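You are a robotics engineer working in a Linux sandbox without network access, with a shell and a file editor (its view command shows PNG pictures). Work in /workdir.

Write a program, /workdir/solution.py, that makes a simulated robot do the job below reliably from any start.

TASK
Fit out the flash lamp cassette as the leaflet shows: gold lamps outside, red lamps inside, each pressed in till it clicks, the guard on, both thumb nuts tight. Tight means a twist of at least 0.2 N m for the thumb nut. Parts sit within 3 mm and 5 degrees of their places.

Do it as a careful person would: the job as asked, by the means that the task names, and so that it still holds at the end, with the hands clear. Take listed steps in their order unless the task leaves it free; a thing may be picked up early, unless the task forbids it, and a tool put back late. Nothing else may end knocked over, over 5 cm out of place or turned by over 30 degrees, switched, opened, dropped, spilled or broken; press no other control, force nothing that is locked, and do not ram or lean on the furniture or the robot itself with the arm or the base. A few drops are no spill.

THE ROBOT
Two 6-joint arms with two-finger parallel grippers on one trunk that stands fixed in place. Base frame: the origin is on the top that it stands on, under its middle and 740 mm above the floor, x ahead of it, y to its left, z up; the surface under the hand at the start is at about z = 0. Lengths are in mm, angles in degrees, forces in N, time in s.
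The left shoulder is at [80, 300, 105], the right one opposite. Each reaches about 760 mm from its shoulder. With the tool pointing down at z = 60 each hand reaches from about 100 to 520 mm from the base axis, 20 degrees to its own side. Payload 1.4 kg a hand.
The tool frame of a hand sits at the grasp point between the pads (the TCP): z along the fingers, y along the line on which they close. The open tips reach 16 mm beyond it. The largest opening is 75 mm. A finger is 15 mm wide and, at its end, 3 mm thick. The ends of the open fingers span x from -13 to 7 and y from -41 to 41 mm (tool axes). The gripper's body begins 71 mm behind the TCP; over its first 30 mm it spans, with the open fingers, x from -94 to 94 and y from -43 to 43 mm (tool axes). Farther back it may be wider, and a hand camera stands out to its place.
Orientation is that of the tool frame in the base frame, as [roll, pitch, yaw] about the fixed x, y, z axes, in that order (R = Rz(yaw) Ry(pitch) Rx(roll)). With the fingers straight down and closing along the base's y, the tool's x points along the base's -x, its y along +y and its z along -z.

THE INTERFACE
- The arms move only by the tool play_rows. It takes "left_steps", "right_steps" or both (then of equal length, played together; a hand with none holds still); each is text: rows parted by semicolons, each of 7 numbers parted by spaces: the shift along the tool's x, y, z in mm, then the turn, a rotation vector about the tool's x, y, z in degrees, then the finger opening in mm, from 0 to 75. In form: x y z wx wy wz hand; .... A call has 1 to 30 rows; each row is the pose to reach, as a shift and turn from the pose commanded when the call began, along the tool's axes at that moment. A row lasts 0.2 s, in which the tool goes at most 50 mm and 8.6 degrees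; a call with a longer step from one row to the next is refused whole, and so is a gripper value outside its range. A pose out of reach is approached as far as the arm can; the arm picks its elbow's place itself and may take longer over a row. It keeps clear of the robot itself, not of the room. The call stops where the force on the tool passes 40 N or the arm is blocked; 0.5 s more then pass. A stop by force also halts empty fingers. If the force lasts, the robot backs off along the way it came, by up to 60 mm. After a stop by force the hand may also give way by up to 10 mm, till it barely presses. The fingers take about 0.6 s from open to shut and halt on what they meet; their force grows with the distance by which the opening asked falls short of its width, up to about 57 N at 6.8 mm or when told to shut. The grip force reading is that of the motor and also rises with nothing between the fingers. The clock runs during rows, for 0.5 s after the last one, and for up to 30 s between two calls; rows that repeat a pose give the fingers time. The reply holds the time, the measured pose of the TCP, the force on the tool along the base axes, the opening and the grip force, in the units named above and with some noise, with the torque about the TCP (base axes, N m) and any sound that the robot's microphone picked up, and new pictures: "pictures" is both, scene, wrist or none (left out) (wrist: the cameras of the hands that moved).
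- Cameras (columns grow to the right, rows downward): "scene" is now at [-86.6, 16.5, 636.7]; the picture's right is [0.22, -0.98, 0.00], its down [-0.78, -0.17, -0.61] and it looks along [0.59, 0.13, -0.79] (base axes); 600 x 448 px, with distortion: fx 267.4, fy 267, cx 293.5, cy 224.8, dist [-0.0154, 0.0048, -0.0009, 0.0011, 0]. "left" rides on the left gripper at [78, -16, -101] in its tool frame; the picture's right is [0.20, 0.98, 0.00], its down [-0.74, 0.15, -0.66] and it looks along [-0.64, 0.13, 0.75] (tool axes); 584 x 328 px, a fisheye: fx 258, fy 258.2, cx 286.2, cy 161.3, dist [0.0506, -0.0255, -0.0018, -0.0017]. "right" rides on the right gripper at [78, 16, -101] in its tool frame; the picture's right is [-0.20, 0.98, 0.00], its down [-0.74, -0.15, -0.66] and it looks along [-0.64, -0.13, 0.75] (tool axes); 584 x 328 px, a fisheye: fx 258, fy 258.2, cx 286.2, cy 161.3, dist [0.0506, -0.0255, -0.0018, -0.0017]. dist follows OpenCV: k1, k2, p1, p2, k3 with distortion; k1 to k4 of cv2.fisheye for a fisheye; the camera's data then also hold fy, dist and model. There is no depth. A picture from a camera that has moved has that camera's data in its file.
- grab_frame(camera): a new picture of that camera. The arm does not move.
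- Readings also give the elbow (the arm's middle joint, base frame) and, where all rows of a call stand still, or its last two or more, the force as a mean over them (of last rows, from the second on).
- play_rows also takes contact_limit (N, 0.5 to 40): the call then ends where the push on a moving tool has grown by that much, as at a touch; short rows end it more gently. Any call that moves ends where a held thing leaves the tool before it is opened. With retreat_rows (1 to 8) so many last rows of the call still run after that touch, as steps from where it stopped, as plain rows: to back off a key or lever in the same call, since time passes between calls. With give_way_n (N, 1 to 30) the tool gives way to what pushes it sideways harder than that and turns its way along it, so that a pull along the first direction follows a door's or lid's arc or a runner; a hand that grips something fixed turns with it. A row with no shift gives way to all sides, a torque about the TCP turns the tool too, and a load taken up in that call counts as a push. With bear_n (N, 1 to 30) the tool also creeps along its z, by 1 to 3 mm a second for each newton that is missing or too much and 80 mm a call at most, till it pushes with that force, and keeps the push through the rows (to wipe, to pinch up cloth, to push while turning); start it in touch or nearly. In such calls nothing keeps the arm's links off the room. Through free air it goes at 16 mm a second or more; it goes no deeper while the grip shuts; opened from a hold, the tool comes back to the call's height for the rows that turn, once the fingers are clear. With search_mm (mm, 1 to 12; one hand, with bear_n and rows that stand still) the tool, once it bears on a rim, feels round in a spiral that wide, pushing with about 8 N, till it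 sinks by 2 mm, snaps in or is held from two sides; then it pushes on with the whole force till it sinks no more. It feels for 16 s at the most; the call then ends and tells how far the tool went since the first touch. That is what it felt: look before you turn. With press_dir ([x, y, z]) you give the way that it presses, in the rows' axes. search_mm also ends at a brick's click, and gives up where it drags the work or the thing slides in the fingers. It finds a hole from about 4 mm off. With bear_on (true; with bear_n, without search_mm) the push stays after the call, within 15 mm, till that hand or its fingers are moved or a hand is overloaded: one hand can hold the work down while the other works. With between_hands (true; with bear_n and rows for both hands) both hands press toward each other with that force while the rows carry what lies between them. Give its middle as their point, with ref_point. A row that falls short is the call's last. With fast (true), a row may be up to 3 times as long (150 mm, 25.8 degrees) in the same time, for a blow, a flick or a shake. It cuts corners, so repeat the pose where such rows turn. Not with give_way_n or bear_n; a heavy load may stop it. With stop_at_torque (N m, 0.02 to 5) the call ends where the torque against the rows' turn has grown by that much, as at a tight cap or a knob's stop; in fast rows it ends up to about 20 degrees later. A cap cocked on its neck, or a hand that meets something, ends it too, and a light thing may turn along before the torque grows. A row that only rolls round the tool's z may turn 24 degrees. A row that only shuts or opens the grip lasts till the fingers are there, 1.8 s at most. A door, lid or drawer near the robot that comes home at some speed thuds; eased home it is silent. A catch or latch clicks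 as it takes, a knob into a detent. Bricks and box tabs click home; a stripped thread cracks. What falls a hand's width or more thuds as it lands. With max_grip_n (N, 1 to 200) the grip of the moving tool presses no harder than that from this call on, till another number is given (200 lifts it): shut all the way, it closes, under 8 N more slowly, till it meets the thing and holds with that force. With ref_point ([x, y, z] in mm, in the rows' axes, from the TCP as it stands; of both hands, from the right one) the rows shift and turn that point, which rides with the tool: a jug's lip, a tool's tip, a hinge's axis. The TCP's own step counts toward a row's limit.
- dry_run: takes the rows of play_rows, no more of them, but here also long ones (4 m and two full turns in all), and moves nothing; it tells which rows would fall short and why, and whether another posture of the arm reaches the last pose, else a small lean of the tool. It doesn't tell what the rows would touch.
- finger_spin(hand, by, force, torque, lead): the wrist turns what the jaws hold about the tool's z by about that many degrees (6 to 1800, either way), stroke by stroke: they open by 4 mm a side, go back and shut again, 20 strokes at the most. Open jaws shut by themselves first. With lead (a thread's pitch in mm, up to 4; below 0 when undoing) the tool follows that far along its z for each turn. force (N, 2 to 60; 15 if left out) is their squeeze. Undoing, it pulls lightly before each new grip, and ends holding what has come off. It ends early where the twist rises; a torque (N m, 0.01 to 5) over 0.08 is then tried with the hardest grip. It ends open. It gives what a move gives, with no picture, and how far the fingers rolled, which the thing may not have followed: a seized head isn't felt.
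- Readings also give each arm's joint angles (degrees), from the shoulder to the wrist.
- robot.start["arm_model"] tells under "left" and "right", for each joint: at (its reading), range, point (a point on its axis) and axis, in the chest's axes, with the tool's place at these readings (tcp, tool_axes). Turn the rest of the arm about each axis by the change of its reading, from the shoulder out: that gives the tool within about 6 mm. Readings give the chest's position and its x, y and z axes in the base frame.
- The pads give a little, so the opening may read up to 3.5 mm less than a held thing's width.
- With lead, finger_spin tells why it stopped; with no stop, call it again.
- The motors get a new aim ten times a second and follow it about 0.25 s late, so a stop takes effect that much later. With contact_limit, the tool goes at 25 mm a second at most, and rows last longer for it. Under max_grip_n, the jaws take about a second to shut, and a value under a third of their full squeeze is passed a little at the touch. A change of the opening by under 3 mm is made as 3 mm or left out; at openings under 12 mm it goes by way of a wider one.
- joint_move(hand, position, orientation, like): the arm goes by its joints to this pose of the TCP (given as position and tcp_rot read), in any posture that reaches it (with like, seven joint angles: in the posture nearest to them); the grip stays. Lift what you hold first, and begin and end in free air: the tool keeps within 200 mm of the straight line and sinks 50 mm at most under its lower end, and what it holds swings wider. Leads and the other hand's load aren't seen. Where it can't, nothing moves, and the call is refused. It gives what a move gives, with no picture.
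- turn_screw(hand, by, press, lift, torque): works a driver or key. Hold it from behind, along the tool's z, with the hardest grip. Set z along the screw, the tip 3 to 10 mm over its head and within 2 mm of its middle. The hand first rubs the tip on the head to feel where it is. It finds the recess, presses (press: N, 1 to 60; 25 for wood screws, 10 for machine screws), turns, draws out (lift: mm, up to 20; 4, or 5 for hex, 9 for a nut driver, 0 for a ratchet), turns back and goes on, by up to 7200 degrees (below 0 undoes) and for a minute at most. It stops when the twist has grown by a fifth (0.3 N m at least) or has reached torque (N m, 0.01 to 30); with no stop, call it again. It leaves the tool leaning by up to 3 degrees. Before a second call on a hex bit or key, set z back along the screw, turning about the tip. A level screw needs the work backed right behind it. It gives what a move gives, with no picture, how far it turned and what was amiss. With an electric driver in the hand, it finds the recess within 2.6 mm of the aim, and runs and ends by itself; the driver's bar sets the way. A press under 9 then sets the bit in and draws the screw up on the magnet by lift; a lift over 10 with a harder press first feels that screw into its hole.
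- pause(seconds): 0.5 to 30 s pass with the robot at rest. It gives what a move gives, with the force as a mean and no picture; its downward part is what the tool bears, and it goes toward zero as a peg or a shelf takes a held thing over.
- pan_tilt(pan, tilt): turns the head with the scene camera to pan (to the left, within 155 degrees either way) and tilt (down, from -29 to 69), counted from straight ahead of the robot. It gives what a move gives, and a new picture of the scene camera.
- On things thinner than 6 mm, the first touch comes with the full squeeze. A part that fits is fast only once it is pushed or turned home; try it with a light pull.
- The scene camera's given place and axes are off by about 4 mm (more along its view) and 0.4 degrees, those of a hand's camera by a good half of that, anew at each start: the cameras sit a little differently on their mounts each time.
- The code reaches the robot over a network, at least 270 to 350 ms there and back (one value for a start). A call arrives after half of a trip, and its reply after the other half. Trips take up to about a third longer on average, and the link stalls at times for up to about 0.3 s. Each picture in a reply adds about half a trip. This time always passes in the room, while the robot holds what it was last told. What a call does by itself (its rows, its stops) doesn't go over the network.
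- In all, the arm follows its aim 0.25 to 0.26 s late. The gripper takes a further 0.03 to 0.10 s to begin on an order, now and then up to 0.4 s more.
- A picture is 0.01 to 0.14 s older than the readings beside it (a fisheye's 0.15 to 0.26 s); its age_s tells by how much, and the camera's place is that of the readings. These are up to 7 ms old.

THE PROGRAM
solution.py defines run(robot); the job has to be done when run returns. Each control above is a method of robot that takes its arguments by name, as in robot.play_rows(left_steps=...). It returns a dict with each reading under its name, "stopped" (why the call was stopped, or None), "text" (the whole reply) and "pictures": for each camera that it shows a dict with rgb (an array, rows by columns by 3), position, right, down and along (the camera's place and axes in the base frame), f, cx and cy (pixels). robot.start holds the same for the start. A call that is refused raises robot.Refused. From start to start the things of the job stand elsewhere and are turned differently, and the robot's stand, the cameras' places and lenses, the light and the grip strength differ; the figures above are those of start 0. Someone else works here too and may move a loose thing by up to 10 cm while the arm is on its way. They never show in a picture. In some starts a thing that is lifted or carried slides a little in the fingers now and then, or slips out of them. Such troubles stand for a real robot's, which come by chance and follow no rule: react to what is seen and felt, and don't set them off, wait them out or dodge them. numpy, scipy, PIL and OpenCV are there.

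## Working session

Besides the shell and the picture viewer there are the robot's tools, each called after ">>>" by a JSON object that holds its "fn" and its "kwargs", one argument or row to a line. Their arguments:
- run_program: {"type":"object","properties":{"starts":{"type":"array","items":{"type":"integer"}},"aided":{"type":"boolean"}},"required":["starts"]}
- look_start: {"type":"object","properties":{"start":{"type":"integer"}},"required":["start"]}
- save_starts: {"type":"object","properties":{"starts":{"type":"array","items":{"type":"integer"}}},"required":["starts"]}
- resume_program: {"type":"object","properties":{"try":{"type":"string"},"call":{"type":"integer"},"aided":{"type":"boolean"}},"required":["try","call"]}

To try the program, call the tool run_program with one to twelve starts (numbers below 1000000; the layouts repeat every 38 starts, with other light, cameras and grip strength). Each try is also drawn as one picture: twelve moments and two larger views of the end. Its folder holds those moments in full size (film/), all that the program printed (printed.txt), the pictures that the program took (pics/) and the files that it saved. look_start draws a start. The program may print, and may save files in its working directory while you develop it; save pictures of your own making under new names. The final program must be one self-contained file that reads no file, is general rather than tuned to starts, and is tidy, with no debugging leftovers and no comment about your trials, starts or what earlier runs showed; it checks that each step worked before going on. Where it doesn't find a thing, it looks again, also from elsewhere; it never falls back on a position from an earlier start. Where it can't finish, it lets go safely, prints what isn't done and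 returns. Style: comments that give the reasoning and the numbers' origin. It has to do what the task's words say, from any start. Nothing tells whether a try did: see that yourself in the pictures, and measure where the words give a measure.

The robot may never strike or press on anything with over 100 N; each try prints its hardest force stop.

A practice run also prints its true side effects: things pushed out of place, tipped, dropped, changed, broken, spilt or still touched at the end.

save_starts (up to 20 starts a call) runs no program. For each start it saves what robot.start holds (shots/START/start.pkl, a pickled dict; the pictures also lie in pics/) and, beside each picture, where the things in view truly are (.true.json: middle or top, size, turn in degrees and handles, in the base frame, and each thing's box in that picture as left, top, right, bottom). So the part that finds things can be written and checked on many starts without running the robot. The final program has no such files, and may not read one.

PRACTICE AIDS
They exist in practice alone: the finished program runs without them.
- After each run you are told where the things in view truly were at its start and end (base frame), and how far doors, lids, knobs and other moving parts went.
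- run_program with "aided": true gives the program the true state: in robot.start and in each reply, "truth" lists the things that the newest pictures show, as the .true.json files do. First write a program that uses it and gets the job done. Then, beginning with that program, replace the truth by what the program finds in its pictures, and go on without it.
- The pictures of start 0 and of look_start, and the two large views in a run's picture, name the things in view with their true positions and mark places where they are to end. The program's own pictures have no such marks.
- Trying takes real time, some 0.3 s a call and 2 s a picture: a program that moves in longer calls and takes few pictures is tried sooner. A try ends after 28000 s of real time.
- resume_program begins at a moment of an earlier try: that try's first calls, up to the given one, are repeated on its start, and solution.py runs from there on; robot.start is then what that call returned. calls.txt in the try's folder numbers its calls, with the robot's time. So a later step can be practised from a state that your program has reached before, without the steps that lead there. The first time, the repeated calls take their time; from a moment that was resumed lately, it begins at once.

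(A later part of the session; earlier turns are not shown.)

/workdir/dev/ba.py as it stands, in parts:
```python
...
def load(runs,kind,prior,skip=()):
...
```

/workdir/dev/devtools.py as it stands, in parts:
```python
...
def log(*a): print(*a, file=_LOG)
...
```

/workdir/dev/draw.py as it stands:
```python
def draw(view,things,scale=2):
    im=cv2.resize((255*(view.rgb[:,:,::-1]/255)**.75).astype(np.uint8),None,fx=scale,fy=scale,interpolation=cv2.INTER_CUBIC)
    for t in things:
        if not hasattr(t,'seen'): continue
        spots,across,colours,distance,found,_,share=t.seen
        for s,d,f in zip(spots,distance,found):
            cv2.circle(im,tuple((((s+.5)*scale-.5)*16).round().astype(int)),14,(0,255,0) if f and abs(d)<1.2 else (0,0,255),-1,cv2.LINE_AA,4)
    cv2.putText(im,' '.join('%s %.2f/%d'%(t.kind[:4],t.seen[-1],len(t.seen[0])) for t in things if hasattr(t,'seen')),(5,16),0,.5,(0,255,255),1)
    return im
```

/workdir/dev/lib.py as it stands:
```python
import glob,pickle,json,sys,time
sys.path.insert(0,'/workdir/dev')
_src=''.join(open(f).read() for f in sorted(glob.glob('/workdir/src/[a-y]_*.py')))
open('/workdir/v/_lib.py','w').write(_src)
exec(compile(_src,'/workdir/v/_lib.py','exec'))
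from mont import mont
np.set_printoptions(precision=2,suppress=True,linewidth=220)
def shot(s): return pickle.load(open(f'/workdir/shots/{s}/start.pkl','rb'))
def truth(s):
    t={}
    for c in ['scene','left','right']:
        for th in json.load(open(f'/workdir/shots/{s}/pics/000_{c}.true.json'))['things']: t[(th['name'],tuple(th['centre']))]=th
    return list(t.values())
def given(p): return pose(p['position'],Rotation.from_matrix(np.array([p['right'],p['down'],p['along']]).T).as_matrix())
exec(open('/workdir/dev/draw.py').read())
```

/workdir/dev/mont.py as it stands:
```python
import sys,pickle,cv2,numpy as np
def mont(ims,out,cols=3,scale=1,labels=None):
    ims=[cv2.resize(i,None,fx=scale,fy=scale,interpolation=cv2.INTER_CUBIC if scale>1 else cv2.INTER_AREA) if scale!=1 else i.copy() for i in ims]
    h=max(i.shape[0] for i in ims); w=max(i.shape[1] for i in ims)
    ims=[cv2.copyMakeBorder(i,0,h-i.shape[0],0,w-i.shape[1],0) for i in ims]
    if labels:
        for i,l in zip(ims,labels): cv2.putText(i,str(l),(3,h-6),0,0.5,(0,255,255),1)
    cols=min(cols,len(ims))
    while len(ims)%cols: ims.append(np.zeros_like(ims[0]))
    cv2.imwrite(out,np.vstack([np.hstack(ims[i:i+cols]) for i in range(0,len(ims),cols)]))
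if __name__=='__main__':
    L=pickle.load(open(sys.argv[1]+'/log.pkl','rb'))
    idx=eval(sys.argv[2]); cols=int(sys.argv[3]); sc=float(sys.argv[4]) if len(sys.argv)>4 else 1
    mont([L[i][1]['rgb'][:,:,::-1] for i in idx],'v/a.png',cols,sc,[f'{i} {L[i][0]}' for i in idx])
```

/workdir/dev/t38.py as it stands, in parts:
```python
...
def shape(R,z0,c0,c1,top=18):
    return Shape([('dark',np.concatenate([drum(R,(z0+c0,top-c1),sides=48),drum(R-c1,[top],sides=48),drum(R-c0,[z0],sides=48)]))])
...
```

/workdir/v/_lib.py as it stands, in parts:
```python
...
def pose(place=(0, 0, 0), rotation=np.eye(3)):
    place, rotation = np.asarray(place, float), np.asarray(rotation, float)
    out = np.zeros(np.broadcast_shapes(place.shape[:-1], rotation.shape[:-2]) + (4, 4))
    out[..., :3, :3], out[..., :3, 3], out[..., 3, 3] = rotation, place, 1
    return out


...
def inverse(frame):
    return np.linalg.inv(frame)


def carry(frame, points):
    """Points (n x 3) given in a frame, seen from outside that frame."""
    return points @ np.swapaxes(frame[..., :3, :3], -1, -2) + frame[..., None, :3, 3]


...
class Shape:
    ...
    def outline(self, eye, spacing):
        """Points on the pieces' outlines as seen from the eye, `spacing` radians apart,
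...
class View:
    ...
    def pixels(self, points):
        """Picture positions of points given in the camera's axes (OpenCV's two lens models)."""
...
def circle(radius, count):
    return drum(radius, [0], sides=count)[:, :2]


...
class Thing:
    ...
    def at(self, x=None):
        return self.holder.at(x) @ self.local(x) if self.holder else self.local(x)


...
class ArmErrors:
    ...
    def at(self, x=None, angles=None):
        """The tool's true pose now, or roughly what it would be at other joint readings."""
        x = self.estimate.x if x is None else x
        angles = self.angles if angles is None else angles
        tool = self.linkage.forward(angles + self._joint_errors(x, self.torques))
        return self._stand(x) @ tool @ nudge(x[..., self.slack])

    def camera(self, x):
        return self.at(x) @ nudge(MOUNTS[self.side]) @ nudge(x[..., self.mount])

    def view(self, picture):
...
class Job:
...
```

```bash
cd /workdir && cat > dev/ops.py <<'E'
# vision-only replay of a try's filter operations with the present src. ops(run, hook, last)
import os; os.makedirs('/workdir/v/rp%d'%(os.getpid()%4 if os.environ.get('PAR') else 0),exist_ok=True); os.chdir('/workdir/v/rp%d'%(os.getpid()%4 if os.environ.get('PAR') else 0))
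exec(open('/workdir/dev/lib.py').read()); exec(open('/workdir/dev/devtools.py').read())
def loadall(p):
    f=open(p,'rb'); out=[]
    while True:
        try: out.append(pickle.load(f))
        except EOFError: return out
class Stub:
    def __init__(s,start): s.start=start
    def grab_frame(s,camera): return s.grabs.pop(0)
_keep=keep
def ops(run,hook=None,last=9999,draw=True):
    global keep
    d=glob.glob(f'/workdir/runs/{run}*')[0]; R=loadall(d+'/rec.pkl'); rep={r[1]['time']:r[1] for r in R[::-1] if r[0] in('start','play_rows')}
    rob=Stub(R[0][1]); rob.grabs=[r[1] for r in R if r[0]=='grab_frame']; job=Job(rob); _N[0]=0; log('=====',run)
    things={t.block.start:t for t in [job.cassette,*job.parts,*job.arms[0].fingers,*job.arms[1].fingers]}; arms={a.side:a for a in job.arms}
    def keep(job,arm,view,things,tag=''):
        if hook: hook(job,arm,view,things,_N[0])
        if draw: _keep(job,arm,view,things,tag)
        else: _N[0]+=1
    def dec(v):
        if isinstance(v,list): return [dec(u) for u in v]
        if isinstance(v,tuple) and isinstance(v[0],str): return {'thing':things,'arm':arms,'reply':rep}[v[0]][v[1]]
        return v
    for name,a,k in loadall(d+'/ops.pkl'):
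        if _N[0]>last: break
        a=[dec(v) for v in a]
        if name=='restore':
            if getattr(job,'_key',None) is None or not np.array_equal(job._key,a[0][1]): job._key,job._before=a[0][1],(job.estimate.x.copy(),job.estimate.cov.copy())
            job.estimate.x,job.estimate.cov=(p.copy() for p in job._before); continue
        cls,m=name.split('.')
        if cls=='Job': a[0]=job
        if cls=='Filter': a[0]=job.estimate
        if m=='note': a[0].reply=a[1]
        if m=='put' and isinstance(a[-1],ArmErrors): a[1]=inverse(a[-1].at())@a[0].at(); a[2]=a[0].play
        if m=='put' and len(a)==3 and a[0].kind=='cassette' and job.bench.leaflet is None: job.bench.leaflet=pose()
        getattr(a[0],m)(*a[1:],**k)
    return job
def overlay(view,things,x=None,sc=3):
    im=cv2.resize((255*(view.rgb[:,:,::-1]/255)**.75).astype(np.uint8),None,fx=sc,fy=sc,interpolation=cv2.INTER_CUBIC)
    for t in things:
        xx=t.estimate.x if x is None else x; fr=inverse(view.camera(xx))@t.at(xx); eye=inverse(fr)[:3,3]
        for s in view.pixels(carry(fr,t.shape.outline(eye,2/258)[0])): cv2.circle(im,tuple((((s+.5)*sc-.5)*16).round().astype(int)),12,(0,255,0),-1,cv2.LINE_AA,4)
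    return im
E
for s in 0 1 3 4; do echo == $s; grep -E 'pic.*in cass|PLAN|TROUB|clicked' runs/020_start$s/log.txt | cut -c1-130 | head -14; done; grep -E 'short by' runs/020_start*/log.txt | cut -c1-260 | head; grep -E 'find|pic' runs/020_start6/log.txt | cut -c1-130
```

```text
== 0
PLAN red left home cost 0.0 {'_pitch': 10.0, '_roll': 0.0, '_back': 42.0} [304.  -58.5] -> [376.6 232.4] 0.0
  pic 011 see cass 0.87/209 red 0.70/87 |  red in cass [-3.1 -0.6 83. ] tilt 3 err [1.3 0.2 1.7]
  pic 012 see cass 0.85/334 red 0.48/89 |  red in cass [-3.   0.4 49. ] tilt 2 err [1.4 0.4 2.4]
  pic 013 see red 0.52/88 | red in cass [-3.   0.4 49. ] tilt 2 err [1.8 0.7 1.7]
  pic 014 see cass 0.75/398 red 0.54/87 |  red in cass [-2.   0.2 41. ] tilt 2 err [1.5 0.2 1.6]
  pic 015 see cass 0.75/394 red 0.45/86 |  red in cass [-2.1 -0.7 41. ] tilt 1 err [1.9 0.6 1.3]
  pic 016 see red 0.50/86 | red in cass [-2.1 -0.7 41. ] tilt 1 err [1.5 0.4 0.7]
  pic 017 see cass 0.76/395 red 0.46/87 |  red in cass [-1.   0.1 41. ] tilt 1 err [ 1.5 -0.   0.8]
  pic 018 see red 0.45/89 | red in cass [-1.   0.1 41. ] tilt 1 err [ 1.5 -0.   0.8]
TROUBLE the red lamp is not where it should be in the jaws
PLAN red left home cost 0.0 {'_pitch': 10.0, '_roll': 0.0, '_back': 42.0} [303.4 -60.6] -> [377.3 232.5] 0.0
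  pic 022 see cass 0.85/217 red 0.71/86 |  red in cass [-2.   0.2 84. ] tilt 2 err [ 1.5 -0.1  1.2]
  pic 023 see cass 0.81/352 red 0.51/89 |  red in cass [-2.   0.2 49. ] tilt 2 err [1.4 0.3 1.4]
  pic 024 see cass 0.79/375 red 0.47/88 |  red in cass [-1.   0.1 41. ] tilt 2 err [1.  0.2 1.6]
== 1
PLAN red left home cost 0.0 {'_pitch': 10.0, '_roll': 0.0, '_back': 42.0} [170.2  47.3] -> [395.4 217. ] 0.0
  pic 011 see cass 0.90/199 red 0.85/89 |  red in cass [-4.  -0.2 83. ] tilt 2 err [ 0.6 -1.5  1.6]
  pic 012 see cass 0.86/318 red 0.58/89 |  red in cass [-3.1  1.8 50. ] tilt 2 err [ 1.1 -1.3  1.5]
  pic 013 see cass 0.86/377 red 0.59/90 |  red in cass [-1.1  0.9 40. ] tilt 2 err [ 1.5 -0.4  1.6]
  pic 014 see cass 0.81/378 red 0.60/89 |  red in cass [-0.1  1.  41. ] tilt 1 err [ 0.9 -0.6  1.6]
  pic 015 see cass 0.85/369 red 0.56/90 |  red in cass [-1.1  0.9 40. ] tilt 1 err [ 1.1 -0.5  2. ]
  pic 016 see cass 0.79/482 red 0.82/57 |  red in cass [ 0.  0. 27.] tilt 1 err [ 1.2 -0.7  0.3]
clicked 1 at 15
PLAN red left home cost 0.0 {'_pitch': 10.0, '_roll': 0.0, '_back': 42.0} [ 376.3 -113.8] -> [432.8 213.7] 0.0
  pic 020 see cass 0.82/188 red 0.66/89 |  red in cass [  1. -38.  80.] tilt 3 err [ 1.2 -0.9  1.7]
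  pic 021 see cass 0.87/269 red 0.66/88 |  red in cass [ -3.  -38.2  49. ] tilt 1 err [ 1.7 -0.4  2. ]
  pic 022 see cass 0.87/295 red 0.66/88 |  red in cass [ -3.  -38.2  42. ] tilt 2 err [ 1.4 -0.2  1.7]
  pic 023 see cass 0.84/308 red 0.73/90 |  red in cass [ -1.1 -36.1  41. ] tilt 2 err [ 1.4 -1.1  1.1]
  pic 024 see cass 0.87/301 red 0.68/90 |  red in cass [ -2.1 -37.2  41. ] tilt 2 err [ 1.7 -0.5  1.3]
== 3
PLAN red right home cost 0.0 {'_pitch': 10.0, '_roll': 0.0, '_back': 42.0} [149.3 -83.8] -> [438.3 -12.3] 0.0
  pic 011 see cass 0.80/196 red 0.74/93 |  red in cass [ 0.  0. 87.] tilt 3 err [-1.  -0.3  1.9]
  pic 012 see cass 0.86/349 red 0.39/93 |  red in cass [ 0.9 -1.1 47. ] tilt 2 err [-1.8 -0.1  1.9]
  pic 013 see red 0.32/98 | red in cass [ 0.9 -1.1 47. ] tilt 2 err [-1.8 -0.1  1.9]
TROUBLE the red lamp is not where it should be in the jaws
PLAN red right home cost 0.0 {'_pitch': 10.0, '_roll': 0.0, '_back': 42.0} [149.1 -83.6] -> [439.1 -10.6] 0.0
  pic 017 see cass 0.80/198 red 0.80/95 |  red in cass [ 2.  -0.1 86. ] tilt 3 err [-0.5 -0.7  2.1]
  pic 018 see cass 0.83/339 red 0.41/92 |  red in cass [ 1.  -0.1 48. ] tilt 1 err [-1.4 -0.7  2.1]
  pic 019 see red 0.39/94 | red in cass [ 1.  -0.1 48. ] tilt 1 err [-1.4 -0.7  2.1]
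TROUBLE the red lamp is not where it should be in the jaws
PLAN red right home cost 0.0 {'_pitch': 10.0, '_roll': 0.0, '_back': 42.0} [150.3 -83.9] -> [439.2 -10.3] 0.0
  pic 023 see cass 0.79/182 red 0.80/93 |  red in cass [ 1.9 -1.1 89. ] tilt 3 err [-0.6 -1.1  2. ]
  pic 024 see cass 0.78/353 red 0.54/94 |  red in cass [ 2.1  1.9 43. ] tilt 2 err [-1.7 -0.   2.5]
  pic 025 see cass 0.80/395 red 0.46/94 |  red in cass [-0.1 -1.  41. ] tilt 2 err [-1.1  0.5  2. ]
== 4
PLAN red left home cost 0.0 {'_pitch': 10.0, '_roll': 0.0, '_back': 42.0} [197.8  33.7] -> [396.  142.7] 0.0
  pic 015 see cass 0.83/215 red 0.71/86 |  red in cass [-1.   0.1 85. ] tilt 2 err [ 1.8 -0.8  2.3]
  pic 016 see cass 0.77/343 red 0.45/88 |  red in cass [-2.9  1.3 48. ] tilt 2 err [ 1.7 -0.1  2.2]
  pic 017 see red 0.44/87 | red in cass [-2.9  1.3 48. ] tilt 2 err [ 1.7 -0.1  2.2]
TROUBLE the red lamp is not where it should be in the jaws
PLAN red left home cost 0.0 {'_pitch': 10.0, '_roll': 0.0, '_back': 42.0} [197.2  33.1] -> [395.6 140.6] 0.0
  pic 021 see cass 0.87/215 red 0.75/87 |  red in cass [ 0.  0. 86.] tilt 1 err [ 1.8 -0.4  1.8]
  pic 022 see cass 0.81/344 red 0.49/87 |  red in cass [-2.   0.2 47. ] tilt 2 err [ 1.1 -0.2  1.9]
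  pic 023 see red 0.49/90 | red in cass [-2.   0.2 47. ] tilt 2 err [ 1.1 -0.2  1.9]
TROUBLE the red lamp is not where it should be in the jaws
PLAN red left home cost 0.0 {'_pitch': 10.0, '_roll': 0.0, '_back': 42.0} [195.6  34.6] -> [395.5 139.7] 0.0
  pic 027 see cass 0.84/207 red 0.65/88 |  red in cass [-1.   0.1 86. ] tilt 2 err [ 1.4 -0.7  2.3]
  pic 028 see cass 0.81/341 red 0.48/88 |  red in cass [-2.   0.2 48. ] tilt 2 err [1.3 0.3 2.3]
  pic 029 see red 0.52/90 | red in cass [-2.   0.2 48. ] tilt 2 err [2.4 0.  2. ]
runs/020_start5/log.txt:  [  61.7] l 13 [  87.8 -147.8   66.3] F [-0.4  0.7  0.9] w 30.5 g 0 tw 0.01     row 2 (row 2: the arm would meet the robot's body; short by 8.0 mm and 0.0 degrees)
  pic 000 see fing 0.97/38 fing 1.00/38 | 
  pic 001 see fing 1.00/37 fing 0.97/38 | 
find cassette 0.71:0.82 0.66:0.83 0.59:0.83 0.58:0.48 0.53:0.46 0.48:0.48 0.48:0.56 0.48:0.63
  pic 002 find cass 0.82/309 | cass [409   8  27]/175/0 err [-9.6  2.6 -0. ]
  pic 003 see cass 0.85/343 | cass [409   8  27]/175/0 err [-8.5  1.4 -0. ]
  pic 004 see cass 0.87/218 | cass [409   8  27]/175/0 err [-8.6  1.2 -0. ]
find cassette 0.72:0.77 0.67:0.77 0.57:0.77 0.57:0.59 0.56:0.78 0.51:0.47 0.45:0.53 0.42:0.78
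  pic 005 find cass 0.77/300 | cass [409   8  27]/175/0 err [-6.4  2.9 -0. ]
  pic 006 see cass 0.62/167 | cass [409   8  27]/175/0 err [-6.4  2.9 -0. ]
find cassette 0.52:0.59 0.51:0.59 0.50:0.60 0.45:0.31 0.44:0.59 0.44:0.58 0.43:0.58 0.42:0.59
  pic 007 find cass 0.59/167 | cass [409   8  27]/175/0 err [-8.6  1.2 -0. ]
find cassette 0.66:0.81 0.65:0.81 0.65:0.81 0.57:0.82 0.54:0.81 0.52:0.54 0.46:0.51 0.45:0.51
  pic 008 find cass 0.81/404 | cass [409   8  27]/175/0 err [-7.5  2.  -0. ]
  pic 009 see cass 0.84/293 | cass [409   8  27]/175/0 err [-7.1  2.7 -0. ]
  pic 010 see cass 0.72/255 | cass [409   8  27]/175/0 err [-7.1  2.7 -0. ]
find cassette 0.59:0.73 0.53:0.73 0.53:0.72 0.51:0.72 0.50:0.73 0.46:0.47 0.45:0.48 0.44:0.48
  pic 011 find cass 0.48/245 | cass [409   8  27]/175/0 err [-8.6  1.2 -0. ]
find cassette 0.70:0.79 0.66:0.79 0.57:0.79 0.57:0.80 0.57:0.79 0.51:0.46 0.45:0.56 0.42:0.79
  pic 012 find cass 0.79/304 | cass [409   8  27]/175/0 err [-6.3  3.1 -0. ]
  pic 013 see cass 0.63/156 | cass [409   8  27]/175/0 err [-6.3  3.1 -0. ]
find cassette 0.52:0.65 0.50:0.64 0.49:0.61 0.46:0.29 0.44:0.65 0.44:0.61 0.43:0.62 0.42:0.64
  pic 014 find cass 0.64/155 | cass [409   8  27]/175/0 err [-8.6  1.2 -0. ]
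find cassette 0.66:0.81 0.64:0.81 0.63:0.80 0.58:0.80 0.56:0.80 0.52:0.50 0.47:0.52 0.45:0.52
  pic 015 find cass 0.81/404 | cass [409   8  27]/175/0 err [-7.3  2.  -0. ]
  pic 016 see cass 0.84/296 | cass [409   8  27]/175/0 err [-6.8  3.  -0. ]
  pic 017 see cass 0.71/248 | cass [409   8  27]/175/0 err [-6.8  3.  -0. ]
find cassette 0.59:0.71 0.54:0.70 0.53:0.71 0.52:0.53 0.50:0.70 0.44:0.47 0.44:0.47 0.42:0.53
  pic 018 find cass 0.53/222 | cass [409   8  27]/175/0 err [-8.6  1.2 -0. ]
```

```bash
cd /workdir && python3 - <<'E'
import sys,cv2
sys.path.insert(0,'dev')
from mont import mont
ims=[cv2.imread('runs/020_start%d/k%03d.jpg'%(s,i))[0:400,430:770] for s,i in ((0,10),(0,12),(0,17),(3,10),(3,12),(4,16),(1,16))]
import glob
ims.append(cv2.imread(sorted(glob.glob('runs/020_start1/k*.jpg'))[-2])[0:400,430:770])
mont(ims,'v/a.png',4,1.2)
ims=[cv2.imread('runs/020_start6/k%03d.jpg'%i) for i in (6,10)]
mont(ims,'v/b.png',2,.7)
E
```

```text
(no output)
```

View /workdir/v/a.png

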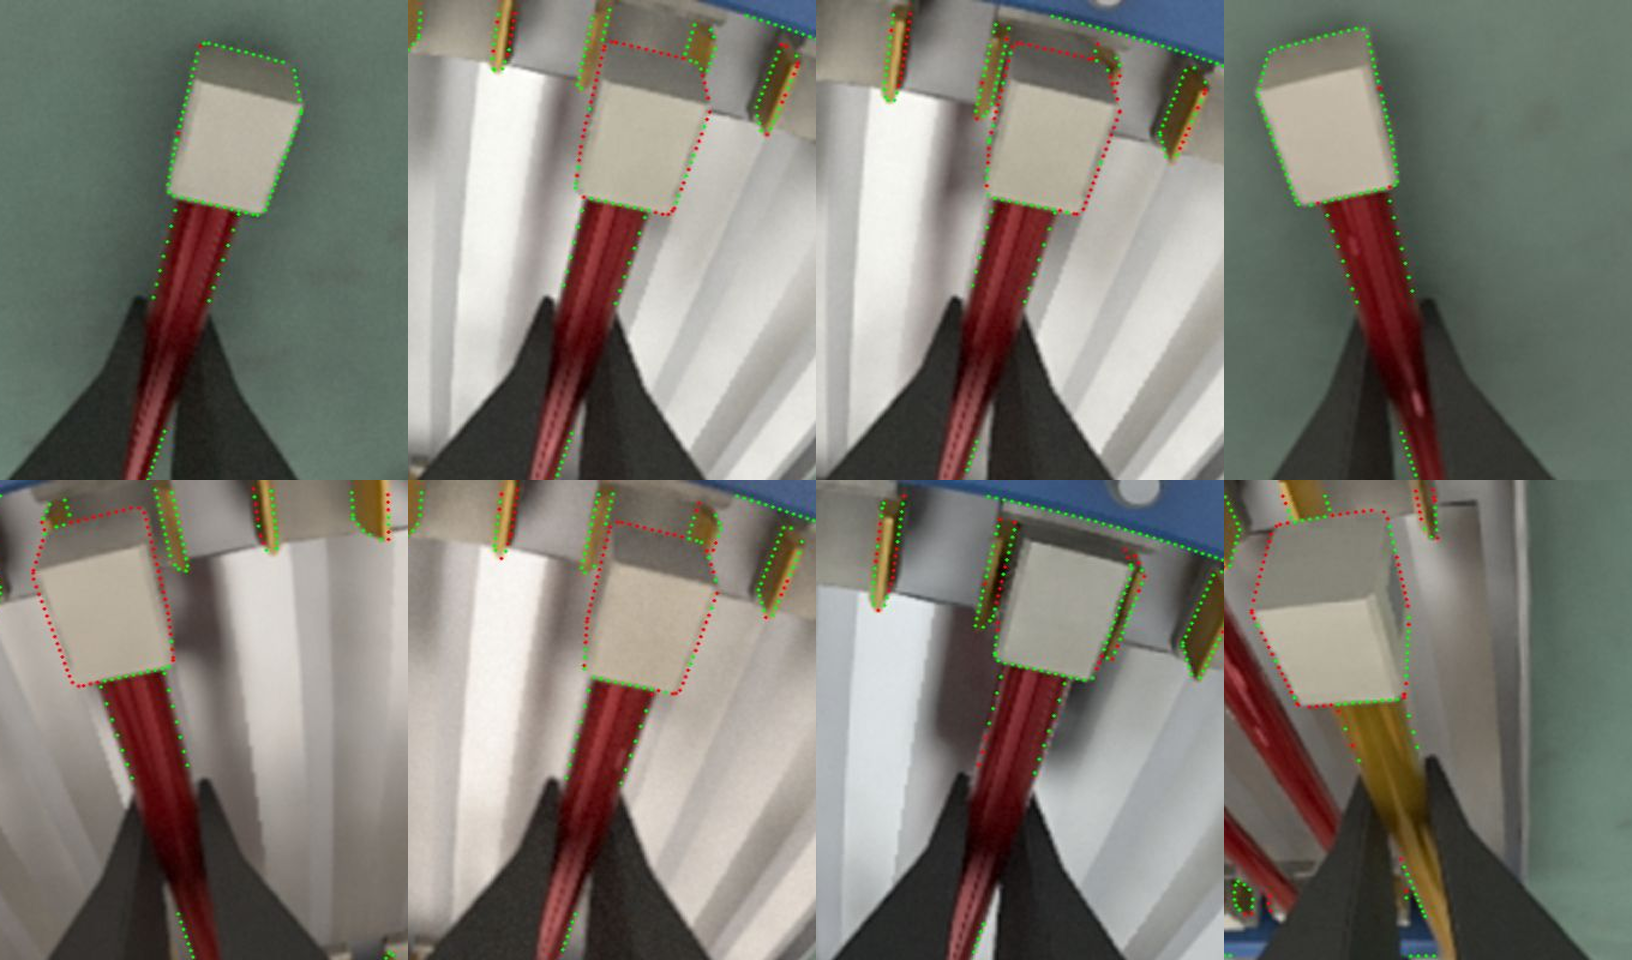

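View /workdir/v/b.png

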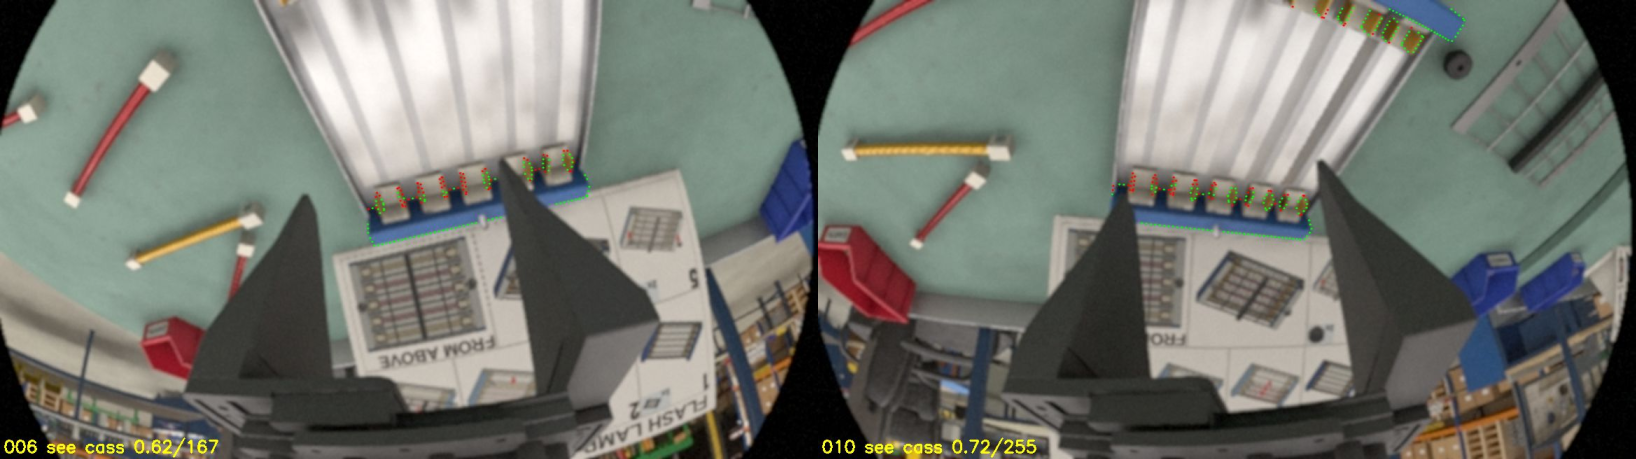

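```bash
cd /workdir && grep -B9 -A12 'TROUBLE the red lamp has slipped' runs/020_start0/log.txt | cut -c1-210; tail -12 runs/020_start0/log.txt | cut -c1-150; grep -B6 'short by' runs/020_start5/log.txt | cut -c1-170
```

```text
find red 0.99:0.95
  pic 027 find red 0.94/133 | red [ 397 -138    9]/-95/0 err [-1.2  0.9  0. ]
PLAN red left home cost 0.1 {'_pitch': 20.0, '_roll': 0.0, '_back': 42.0} [ 395.8 -137.1] -> [415.4 237.1] 0.0
  [ 177.0] l 13 [400.3 -90.3  40.7] F [-1.3  1.1 -1.4] w 30.1 g 0 tw 0.03    
  pic 028 see red 0.92/155 | red [ 397 -138    9]/-95/0 err [-1.3  0.6 -0. ]
  [ 180.7] l 13 [399.1 -89.1  16.1] F [-1.1  1.7  0.3] w 30.2 g 0 tw -0.02    
  [ 182.3] l  3 [397.4 -88.9  16.2] F [ 1.2 -1.2  1.5] w 10.8 g 57 tw 0.07    
  pic 029 see red 0.88/88 | red [ 396 -138    9]/-95/1 err [-2.2  1.7  0. ]
  [ 184.7] l  5 [398.3 -89.6  41.6] F [-6.3  6.4 -1.9] w 0.0 g 42 tw 0.01  stopped in row 5 (left hand): the held thing left the tool; the commanded pose is now the   
TROUBLE the red lamp has slipped out of the fingers
  [ 186.4] l  3 [398.4 -89.5  41.4] F [ 0.4  0.  -0. ] w 30.0 g 0 tw -0.00    
  [ 188.2] l  5 [398.1 -89.4  67.3] F [-6.1  6.5 -2.4] w 30.0 g 0 tw 0.01    
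  [ 189.9] l  4 [397.9 -89.2  88.2] F [ 4.4 -4.7  1.9] w 30.0 g 0 tw -0.03    
  [ 195.4] l 23 [233.  541.9 139.4] F [1.3 1.5 0.5] w 30.0 g 0 tw -0.01    
stock: cassette 0.69 [375. 230.] leaflet 1.00 [588. 170.]
   gold 1.00 162,-113 gold 0.85 456,-98 nut 1.00 156,301 nut 0.98 540,331 red 0.83 393,-134 red 0.83 657,-134
  [ 203.8] l 23 [403.5 -50.3  93.2] F [ 0.1 -0.1 -0. ] w 74.5 g 0 tw 0.03    
find red 0.98:0.96
  pic 030 find red 0.94/135 | red [ 395 -136    9]/-95/0 err [-1.1  1.1  0. ]
PLAN red left home cost 0.1 {'_pitch': 20.0, '_roll': 0.0, '_back': 42.0} [ 393.9 -134.9] -> [415.4 237. ] 0.0
  [ 207.6] l 13 [397.1 -87.5  40.4] F [ 0.7 -1.  -0.4] w 30.1 g 0 tw -0.02    
  pic 031 see red 0.00/156 | red [ 351 -178    9]/-95/0 err [42.9 43.1  0. ]
  pic 065 see red 0.83/136 | red [ 669 -131    9]/-156/0 err [-2.1 -0.2  0.1]
  [ 475.3] r 13 [ 611.8 -154.    16.9] F [ 3.8 -0.1  0. ] w 30.4 g 0 tw -0.02    
  [ 477.0] r  3 [ 611.8 -154.2   16. ] F [4.4 1.4 0.6] w 10.6 g 57 tw -0.00    
  pic 066 see red 0.96/68 | red [ 668 -130    9]/-156/0 err [-0.5 -0.2 -0. ]
  [ 479.0] r  5 [ 609.5 -155.3   40.4] F [-3.8 -0.9 -1.5] w 10.6 g 57 tw -0.02    
  [ 480.9] r  5 [ 610.6 -154.1   92.8] F [-1.6 -0.9 -1.4] w 10.6 g 57 tw 0.00    
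  [ 485.5] r 19 [348.6 166.4  93.7] F [ 0.2  0.5 -0.2] w 10.6 g 56 tw -0.04    
  pic 067 see cass 0.83/274 red 0.32/68 |  red in cass [ 1.7 38.1 82. ] tilt 2 err [-2.6  0.9  3.4]
  pic 068 see red 0.23/65 | red in cass [ 1.7 38.1 82. ] tilt 2 err [-2.6  0.9  3.4]
TROUBLE the red lamp is not where it should be in the jaws
STOPPED a pose is out of the right arm's reach
  [ 492.3] r 28 [ 236.5 -551.3  125.3] F [-0.1  0.2 -0.3] w 10.5 g 57 tw 0.03    
stock: cassette 0.83 [342.  83.] leaflet 1.00 [548. 246.]
   gold 0.98 339,-170 gold 0.93 435,-236 guard 0.98 381,433 guard 0.79 354,436 nut 1.00 432,247 nut 0.97 165,241 nut 0.81 462,427 red 1.00 150,-161 red 0.98 168,49 red 0.
  [  59.6] l 25 [  70.6 -137.7  100.5] F [-0.2 -2.5  0.9] w 75.0 g 0 tw -0.06    
find red 1.00:0.95
  pic 008 find red 0.97/144 | red [ 146 -158    9]/166/0 err [-1.4 -2.6  0. ]
PLAN red left home cost 0.0 {'_pitch': 10.0, '_roll': 0.0, '_back': 42.0} [ 144.6 -160.6] -> [345.   86.5] 0.0
  [  61.7] l 13 [  87.8 -147.8   66.3] F [-0.4  0.7  0.9] w 30.5 g 0 tw 0.01     row 2 (row 2: the arm would meet the robot's body; short by 8.0 mm and 0.0 degrees)
```

```bash
cd /workdir; ls; wc -l src/*; cat dev/b.sh; cat src/a_*.py src/b_*.py
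```

```text
dev
dump.py
pics
runs
shots
solution.py
src
start0
v
  109 src/a_geometry.py
  139 src/b_shapes.py
  181 src/c_vision.py
   77 src/d_linkage.py
  142 src/e_filter.py
   63 src/f_arm.py
  139 src/g_motion.py
  111 src/h_parts.py
   73 src/i_bench.py
  136 src/j_plan.py
  367 src/k_job.py
 1537 total
# dev build: bash dev/b.sh [RUN to replay]
cd /workdir; (cat src/[a-y]_*.py dev/devtools.py; echo "REPLAY='$(ls -d /workdir/runs/${1:-001}* | head -1)/rec.pkl'") > solution.py
"""Fit out the flash lamp cassette: red lamps, gold lamps, guard, thumb nuts.

The arms' readings are some degrees off, while the parts have about a millimetre
of play. So every picture is matched, edge by edge, with 3-D models of the parts,
and one Kalman filter learns from these matches both where the parts are and how
each arm errs. A part is steered home with it and its seat in the same picture.

Units: mm, degrees, N. A pose is a 4 x 4 matrix. A "read" pose is one as the
motors tell it; all others are true poses in the base frame.
"""
import itertools
from collections import namedtuple

import cv2
import numpy as np
from scipy.ndimage import map_coordinates
from scipy.spatial import ConvexHull
from scipy.spatial.transform import Rotation


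class Trouble(Exception):
    """A step did not work; the text says what was seen or felt."""


# ---------------------------------------------------------------- geometry
# These helpers take single values as well as stacks of them.

X, Y, Z = np.eye(3)


def turn(vector):
    """Rotation matrix of a rotation vector in degrees."""
    vector = np.asarray(vector, float)
    flat = Rotation.from_rotvec(vector.reshape(-1, 3), degrees=True).as_matrix()
    return flat.reshape(vector.shape + (3,))


def pose(place=(0, 0, 0), rotation=np.eye(3)):
    place, rotation = np.asarray(place, float), np.asarray(rotation, float)
    out = np.zeros(np.broadcast_shapes(place.shape[:-1], rotation.shape[:-2]) + (4, 4))
    out[..., :3, :3], out[..., :3, 3], out[..., 3, 3] = rotation, place, 1
    return out


def flat_pose(x, y, z, yaw):
    return pose([x, y, z], turn(Z * yaw))


def inverse(frame):
    return np.linalg.inv(frame)


def carry(frame, points):
    """Points (n x 3) given in a frame, seen from outside that frame."""
    return points @ np.swapaxes(frame[..., :3, :3], -1, -2) + frame[..., None, :3, 3]


def nudge(six):
    """Pose from a shift and a rotation vector."""
    six = np.asarray(six, float)
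    return pose(six[..., :3], turn(six[..., 3:]))


def gap(start, end):
    """Shift and rotation vector that lead from one pose to another, in the first one's axes."""
    step = inverse(start) @ end
    vector = Rotation.from_matrix(step[..., :3, :3].reshape(-1, 3, 3)).as_rotvec(degrees=True)
    return np.concatenate([step[..., :3, 3], vector.reshape(step.shape[:-2] + (3,))], -1)


def apart(one, other):
    """The level distance between two poses."""
    return length((one - other)[..., :2, 3])


def about(point, vector):
    """The motion that turns the world by a rotation vector about a point."""
    return pose(point, turn(vector)) @ pose(-np.asarray(point, float))


def raised(frame, height):
    return pose(np.multiply.outer(height, Z)) @ frame


def hand_pose(place, yaw, pitch=0.0, roll=0.0):
    """Fingers down and the camera looking toward `yaw`; then the tips swung that way by
    `pitch` and to the left by `roll`."""
    swing = turn(np.multiply.outer(yaw, Z)) @ turn(np.multiply.outer(roll, X)) @ turn(np.multiply.outer(pitch, -Y))
    return pose(place, swing @ np.diag([-1.0, 1, -1]))


def heading(vector):
    return np.degrees(np.arctan2(vector[..., 1], vector[..., 0]))


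def length(vector):
    return np.linalg.norm(vector, axis=-1)


def unit(vector):
    return vector / (length(vector)[..., None] + 1e-9)


def ramp(value, zero, one):
    return np.clip((value - zero) / (one - zero), 0, 1)


def grid(*axes):
    return np.array(list(itertools.product(*axes)), float)


# ---------------------------------------------------------------- the parts' shapes
# Sizes were measured from the hand cameras' pictures. In every part's own frame
# x runs along the lamps and z is up; z = 0 is its underside, for a lamp its axis.

SLOT_PITCH = 38.0
SEAT_Z = 24.0           # axis of a lamp that has clicked in
BAR_TOP = 40.0          # the blue end bars, on which the guard lies
STUD_X, STUD_TOP = 125.0, 54.0
LAMP_HALF, CAP_X, CAP_HALF_WIDTH, CAP_HALF_HEIGHT, TUBE_RADIUS = 108.0, 87.6, 8.0, 9.0, 5.5
STRIP_TOP, HANDLE_HALF, HANDLE_TOP = 4.0, 7.0, 20.0
NUT_RADIUS, NUT_TOP, COLLAR_TOP = 13.4, 18.0, 7.0
TIP = 16.0              # the fingers reach this far beyond the TCP
ENDS = (-1, 1)


def box(xs, ys, zs, round_off=0.0):
    """Corners of a box, or points on one with rounded edges."""
    if not round_off:
        return grid(xs, ys, zs)
    core = grid(*[(min(span) + round_off, max(span) - round_off) for span in (xs, ys, zs)])
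    ball = grid(*[(-1, 0, 1)] * 3)
    return (core[:, None] + round_off * unit(ball)).reshape(-1, 3)


def drum(radius, zs, x=0.0, sides=20):
    angles = np.linspace(0, 2 * np.pi, sides, endpoint=False)
    return np.array([(x + radius * np.cos(a), radius * np.sin(a), z) for a in angles for z in zs])


class Shape:
    """Convex pieces as (colour class, points). The outlines of the sharp ones are sought in
    the pictures; the rough ones only hide other pieces or lie behind them."""

    def __init__(self, sharp, rough=()):
        self.colours = np.array([colour for colour, _ in (*sharp, *rough)])
        self.pieces = [points for _, points in (*sharp, *rough)]
        planes, edges = [], []
        for number, points in enumerate(self.pieces):
            hull = ConvexHull(points)
            planes.append(np.unique(hull.equations.round(5), axis=0))
            for face, neighbours in enumerate(hull.neighbors if number < len(sharp) else ()):
                for other in neighbours[neighbours > face]:
                    normals = hull.equations[[face, other], :3]
                    if normals[0] @ normals[1] < 0.9999:
                        ends = np.intersect1d(hull.simplices[face], hull.simplices[other])
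                        edges.append([*points[ends], *normals, [number] * 3])
        self.first_plane = np.cumsum([0] + [len(p) for p in planes[:-1]])
        self.planes = np.concatenate(planes)
        self.edges = np.array(edges).reshape(-1, 5, 3)

    def outline(self, eye, spacing):
        """Points on the pieces' outlines as seen from the eye, `spacing` radians apart,
        with the outward direction and the piece's number at each."""
        start, end, one, two, piece = self.edges.transpose(1, 0, 2)
        on_rim = ((eye - start) * one).sum(1) * ((eye - start) * two).sum(1) < 0
        sight = (start + end) / 2 - eye
        seen_length = on_rim * length(np.cross(end - start, sight)) / length(sight) ** 2
        marks = np.cumsum(seen_length)
        steps = np.arange(spacing / 2, marks[-1], spacing)
        edge = np.searchsorted(marks, steps)
        along = (start - end)[edge]
        points = end[edge] + along * ((marks[edge] - steps) / seen_length[edge])[:, None]
        outward = unit(np.cross(along, points - eye))
        outward *= np.sign((outward * (one + two)[edge]).sum(1))[:, None]
        return points, outward, piece[edge, 0].astype(int)

    def hit(self, eye, points):
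        """What the rays from the eye through the points meet first: how far on
        (1 is at the point, inf is nothing) and its colour class."""
        slope = (points - eye).astype(np.float32) @ self.planes[:, :3].T.astype(np.float32)
        slope[np.abs(slope) < 1e-6] = 1e-6
        cross = -(self.planes @ np.append(eye, 1)).astype(np.float32) / slope
        enter = np.maximum.reduceat(np.where(slope < 0, cross, 0), self.first_plane, axis=1)
        leave = np.minimum.reduceat(np.where(slope > 0, cross, np.inf), self.first_plane, axis=1)
        depth = np.where(leave > enter, enter, np.inf)
        return depth.min(1), self.colours[depth.argmin(1)]


def cassette_shape():
    section = [(8.7, 15.3), (10.9, 15.3), (8.7, 22.6), (9.8, 26.5), (11.5, 28.8)]    # a flared brass leaf
    sharp, rough = [], [box((-135, 135), (-103, 103), (0, 9))]
    for end in ENDS:
        bar = box((115.2 * end, 135 * end), (-104, 104), (0, BAR_TOP), 2.2)
        bar[bar[:, 2] < 9.5, 2] = 9.5       # below this lies the grey base
        sharp.append(("blue", bar))
        rough.append(drum(3, (BAR_TOP, STUD_TOP), STUD_X * end, 8))
        rough.append(box((-115, 115), (102 * end, 104 * end), (0, 30)))
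        for y in SLOT_PITCH * np.arange(-2, 3):
            rough.append(box((86 * end, 114 * end), (y - 12, y + 12), (0, 15)))
            rough.append(box((109 * end, 114 * end), (y - 11, y + 11), (0, 26)))
            for side in ENDS:
                leaf = [(x * end, y + out * side, z) for x in (90.2, 106.2) for out, z in section]
                sharp.append(("gold", np.array(leaf)))
    return Shape(sharp, [("pale", points) for points in rough])


def lamp_shape(colour):
    tube = drum(TUBE_RADIUS, (-CAP_X, CAP_X), sides=16)[:, ::-1]
    caps = [box((CAP_X * end, LAMP_HALF * end), (-CAP_HALF_WIDTH, CAP_HALF_WIDTH),
                (-CAP_HALF_HEIGHT, CAP_HALF_HEIGHT), 1.2) for end in ENDS]
    return Shape([(colour, tube)] + [("cream", cap) for cap in caps])


def guard_shape():
    sharp = [("dark", box((-HANDLE_HALF, HANDLE_HALF), (-98, 98), (STRIP_TOP, HANDLE_TOP), 2.3))]
    rough = [("pale", box((-115, 115), (y - 1, y + 1), (1, 3))) for y in SLOT_PITCH * np.arange(-2.5, 3)]
    for end in ENDS:
        # Only a strip's top looks pale: its polished sides mirror the table.
        sharp.append(("pale", box((115 * end, 135.2 * end), (-98, 98), (STRIP_TOP - 0.1, STRIP_TOP))))
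        rough.append(("table", box((115.2 * end, 134.8 * end), (-97.8, 97.8), (0, STRIP_TOP - 0.2))))
        sharp.append(("hole", drum(3.9, (STRIP_TOP, STRIP_TOP + 0.1), STUD_X * end, 12)))
        rough.append(("pale", box((60 * end - 1, 60 * end + 1), (-96, 96), (3, 5))))
    return Shape(sharp, rough)


def nut_shape():
    chamfer = 1.5
    head = np.concatenate([drum(NUT_RADIUS, (COLLAR_TOP + chamfer, NUT_TOP - chamfer), sides=36),
                           drum(NUT_RADIUS - chamfer, (COLLAR_TOP, NUT_TOP), sides=36)])
    return Shape([("dark", head)], [("gold", drum(6, (0, COLLAR_TOP), sides=10))])


def finger_shape(side):
    """One finger, in the tool's axes, with its inner face at y = 0. Its tip is exact, to
    find the camera's place by; the rest, and the gripper's body, only mask the picture."""
    def slab(*levels):
        return np.concatenate([grid((back, front), (inner * side, outer * side), [z])
                               for z, back, front, inner, outer in levels])
    return Shape([("dark", slab((15.5, -4.5, 6, 0, 2.75), (-8.5, -25.75, 5.5, 0, 7.5)))],
                 [("dark", slab((-8.5, -26, 6, 0, 8), (-30, -46, 6, 0, 17))),
                  ("dark", slab((-30, -46, 6, 0, 17), (-50, -62, 7, 0, 29), (-75, -94, 7, 0, 30))),
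                  ("dark", slab((-69, -94, 8, -60, 30), (-110, -94, 8, -60, 30)))])


SHAPES = {"cassette": cassette_shape(), "red": lamp_shape("red"), "gold": lamp_shape("gold"),
          "guard": guard_shape(), "nut": nut_shape()}
FINGERS = {side: finger_shape(side) for side in ENDS}
```

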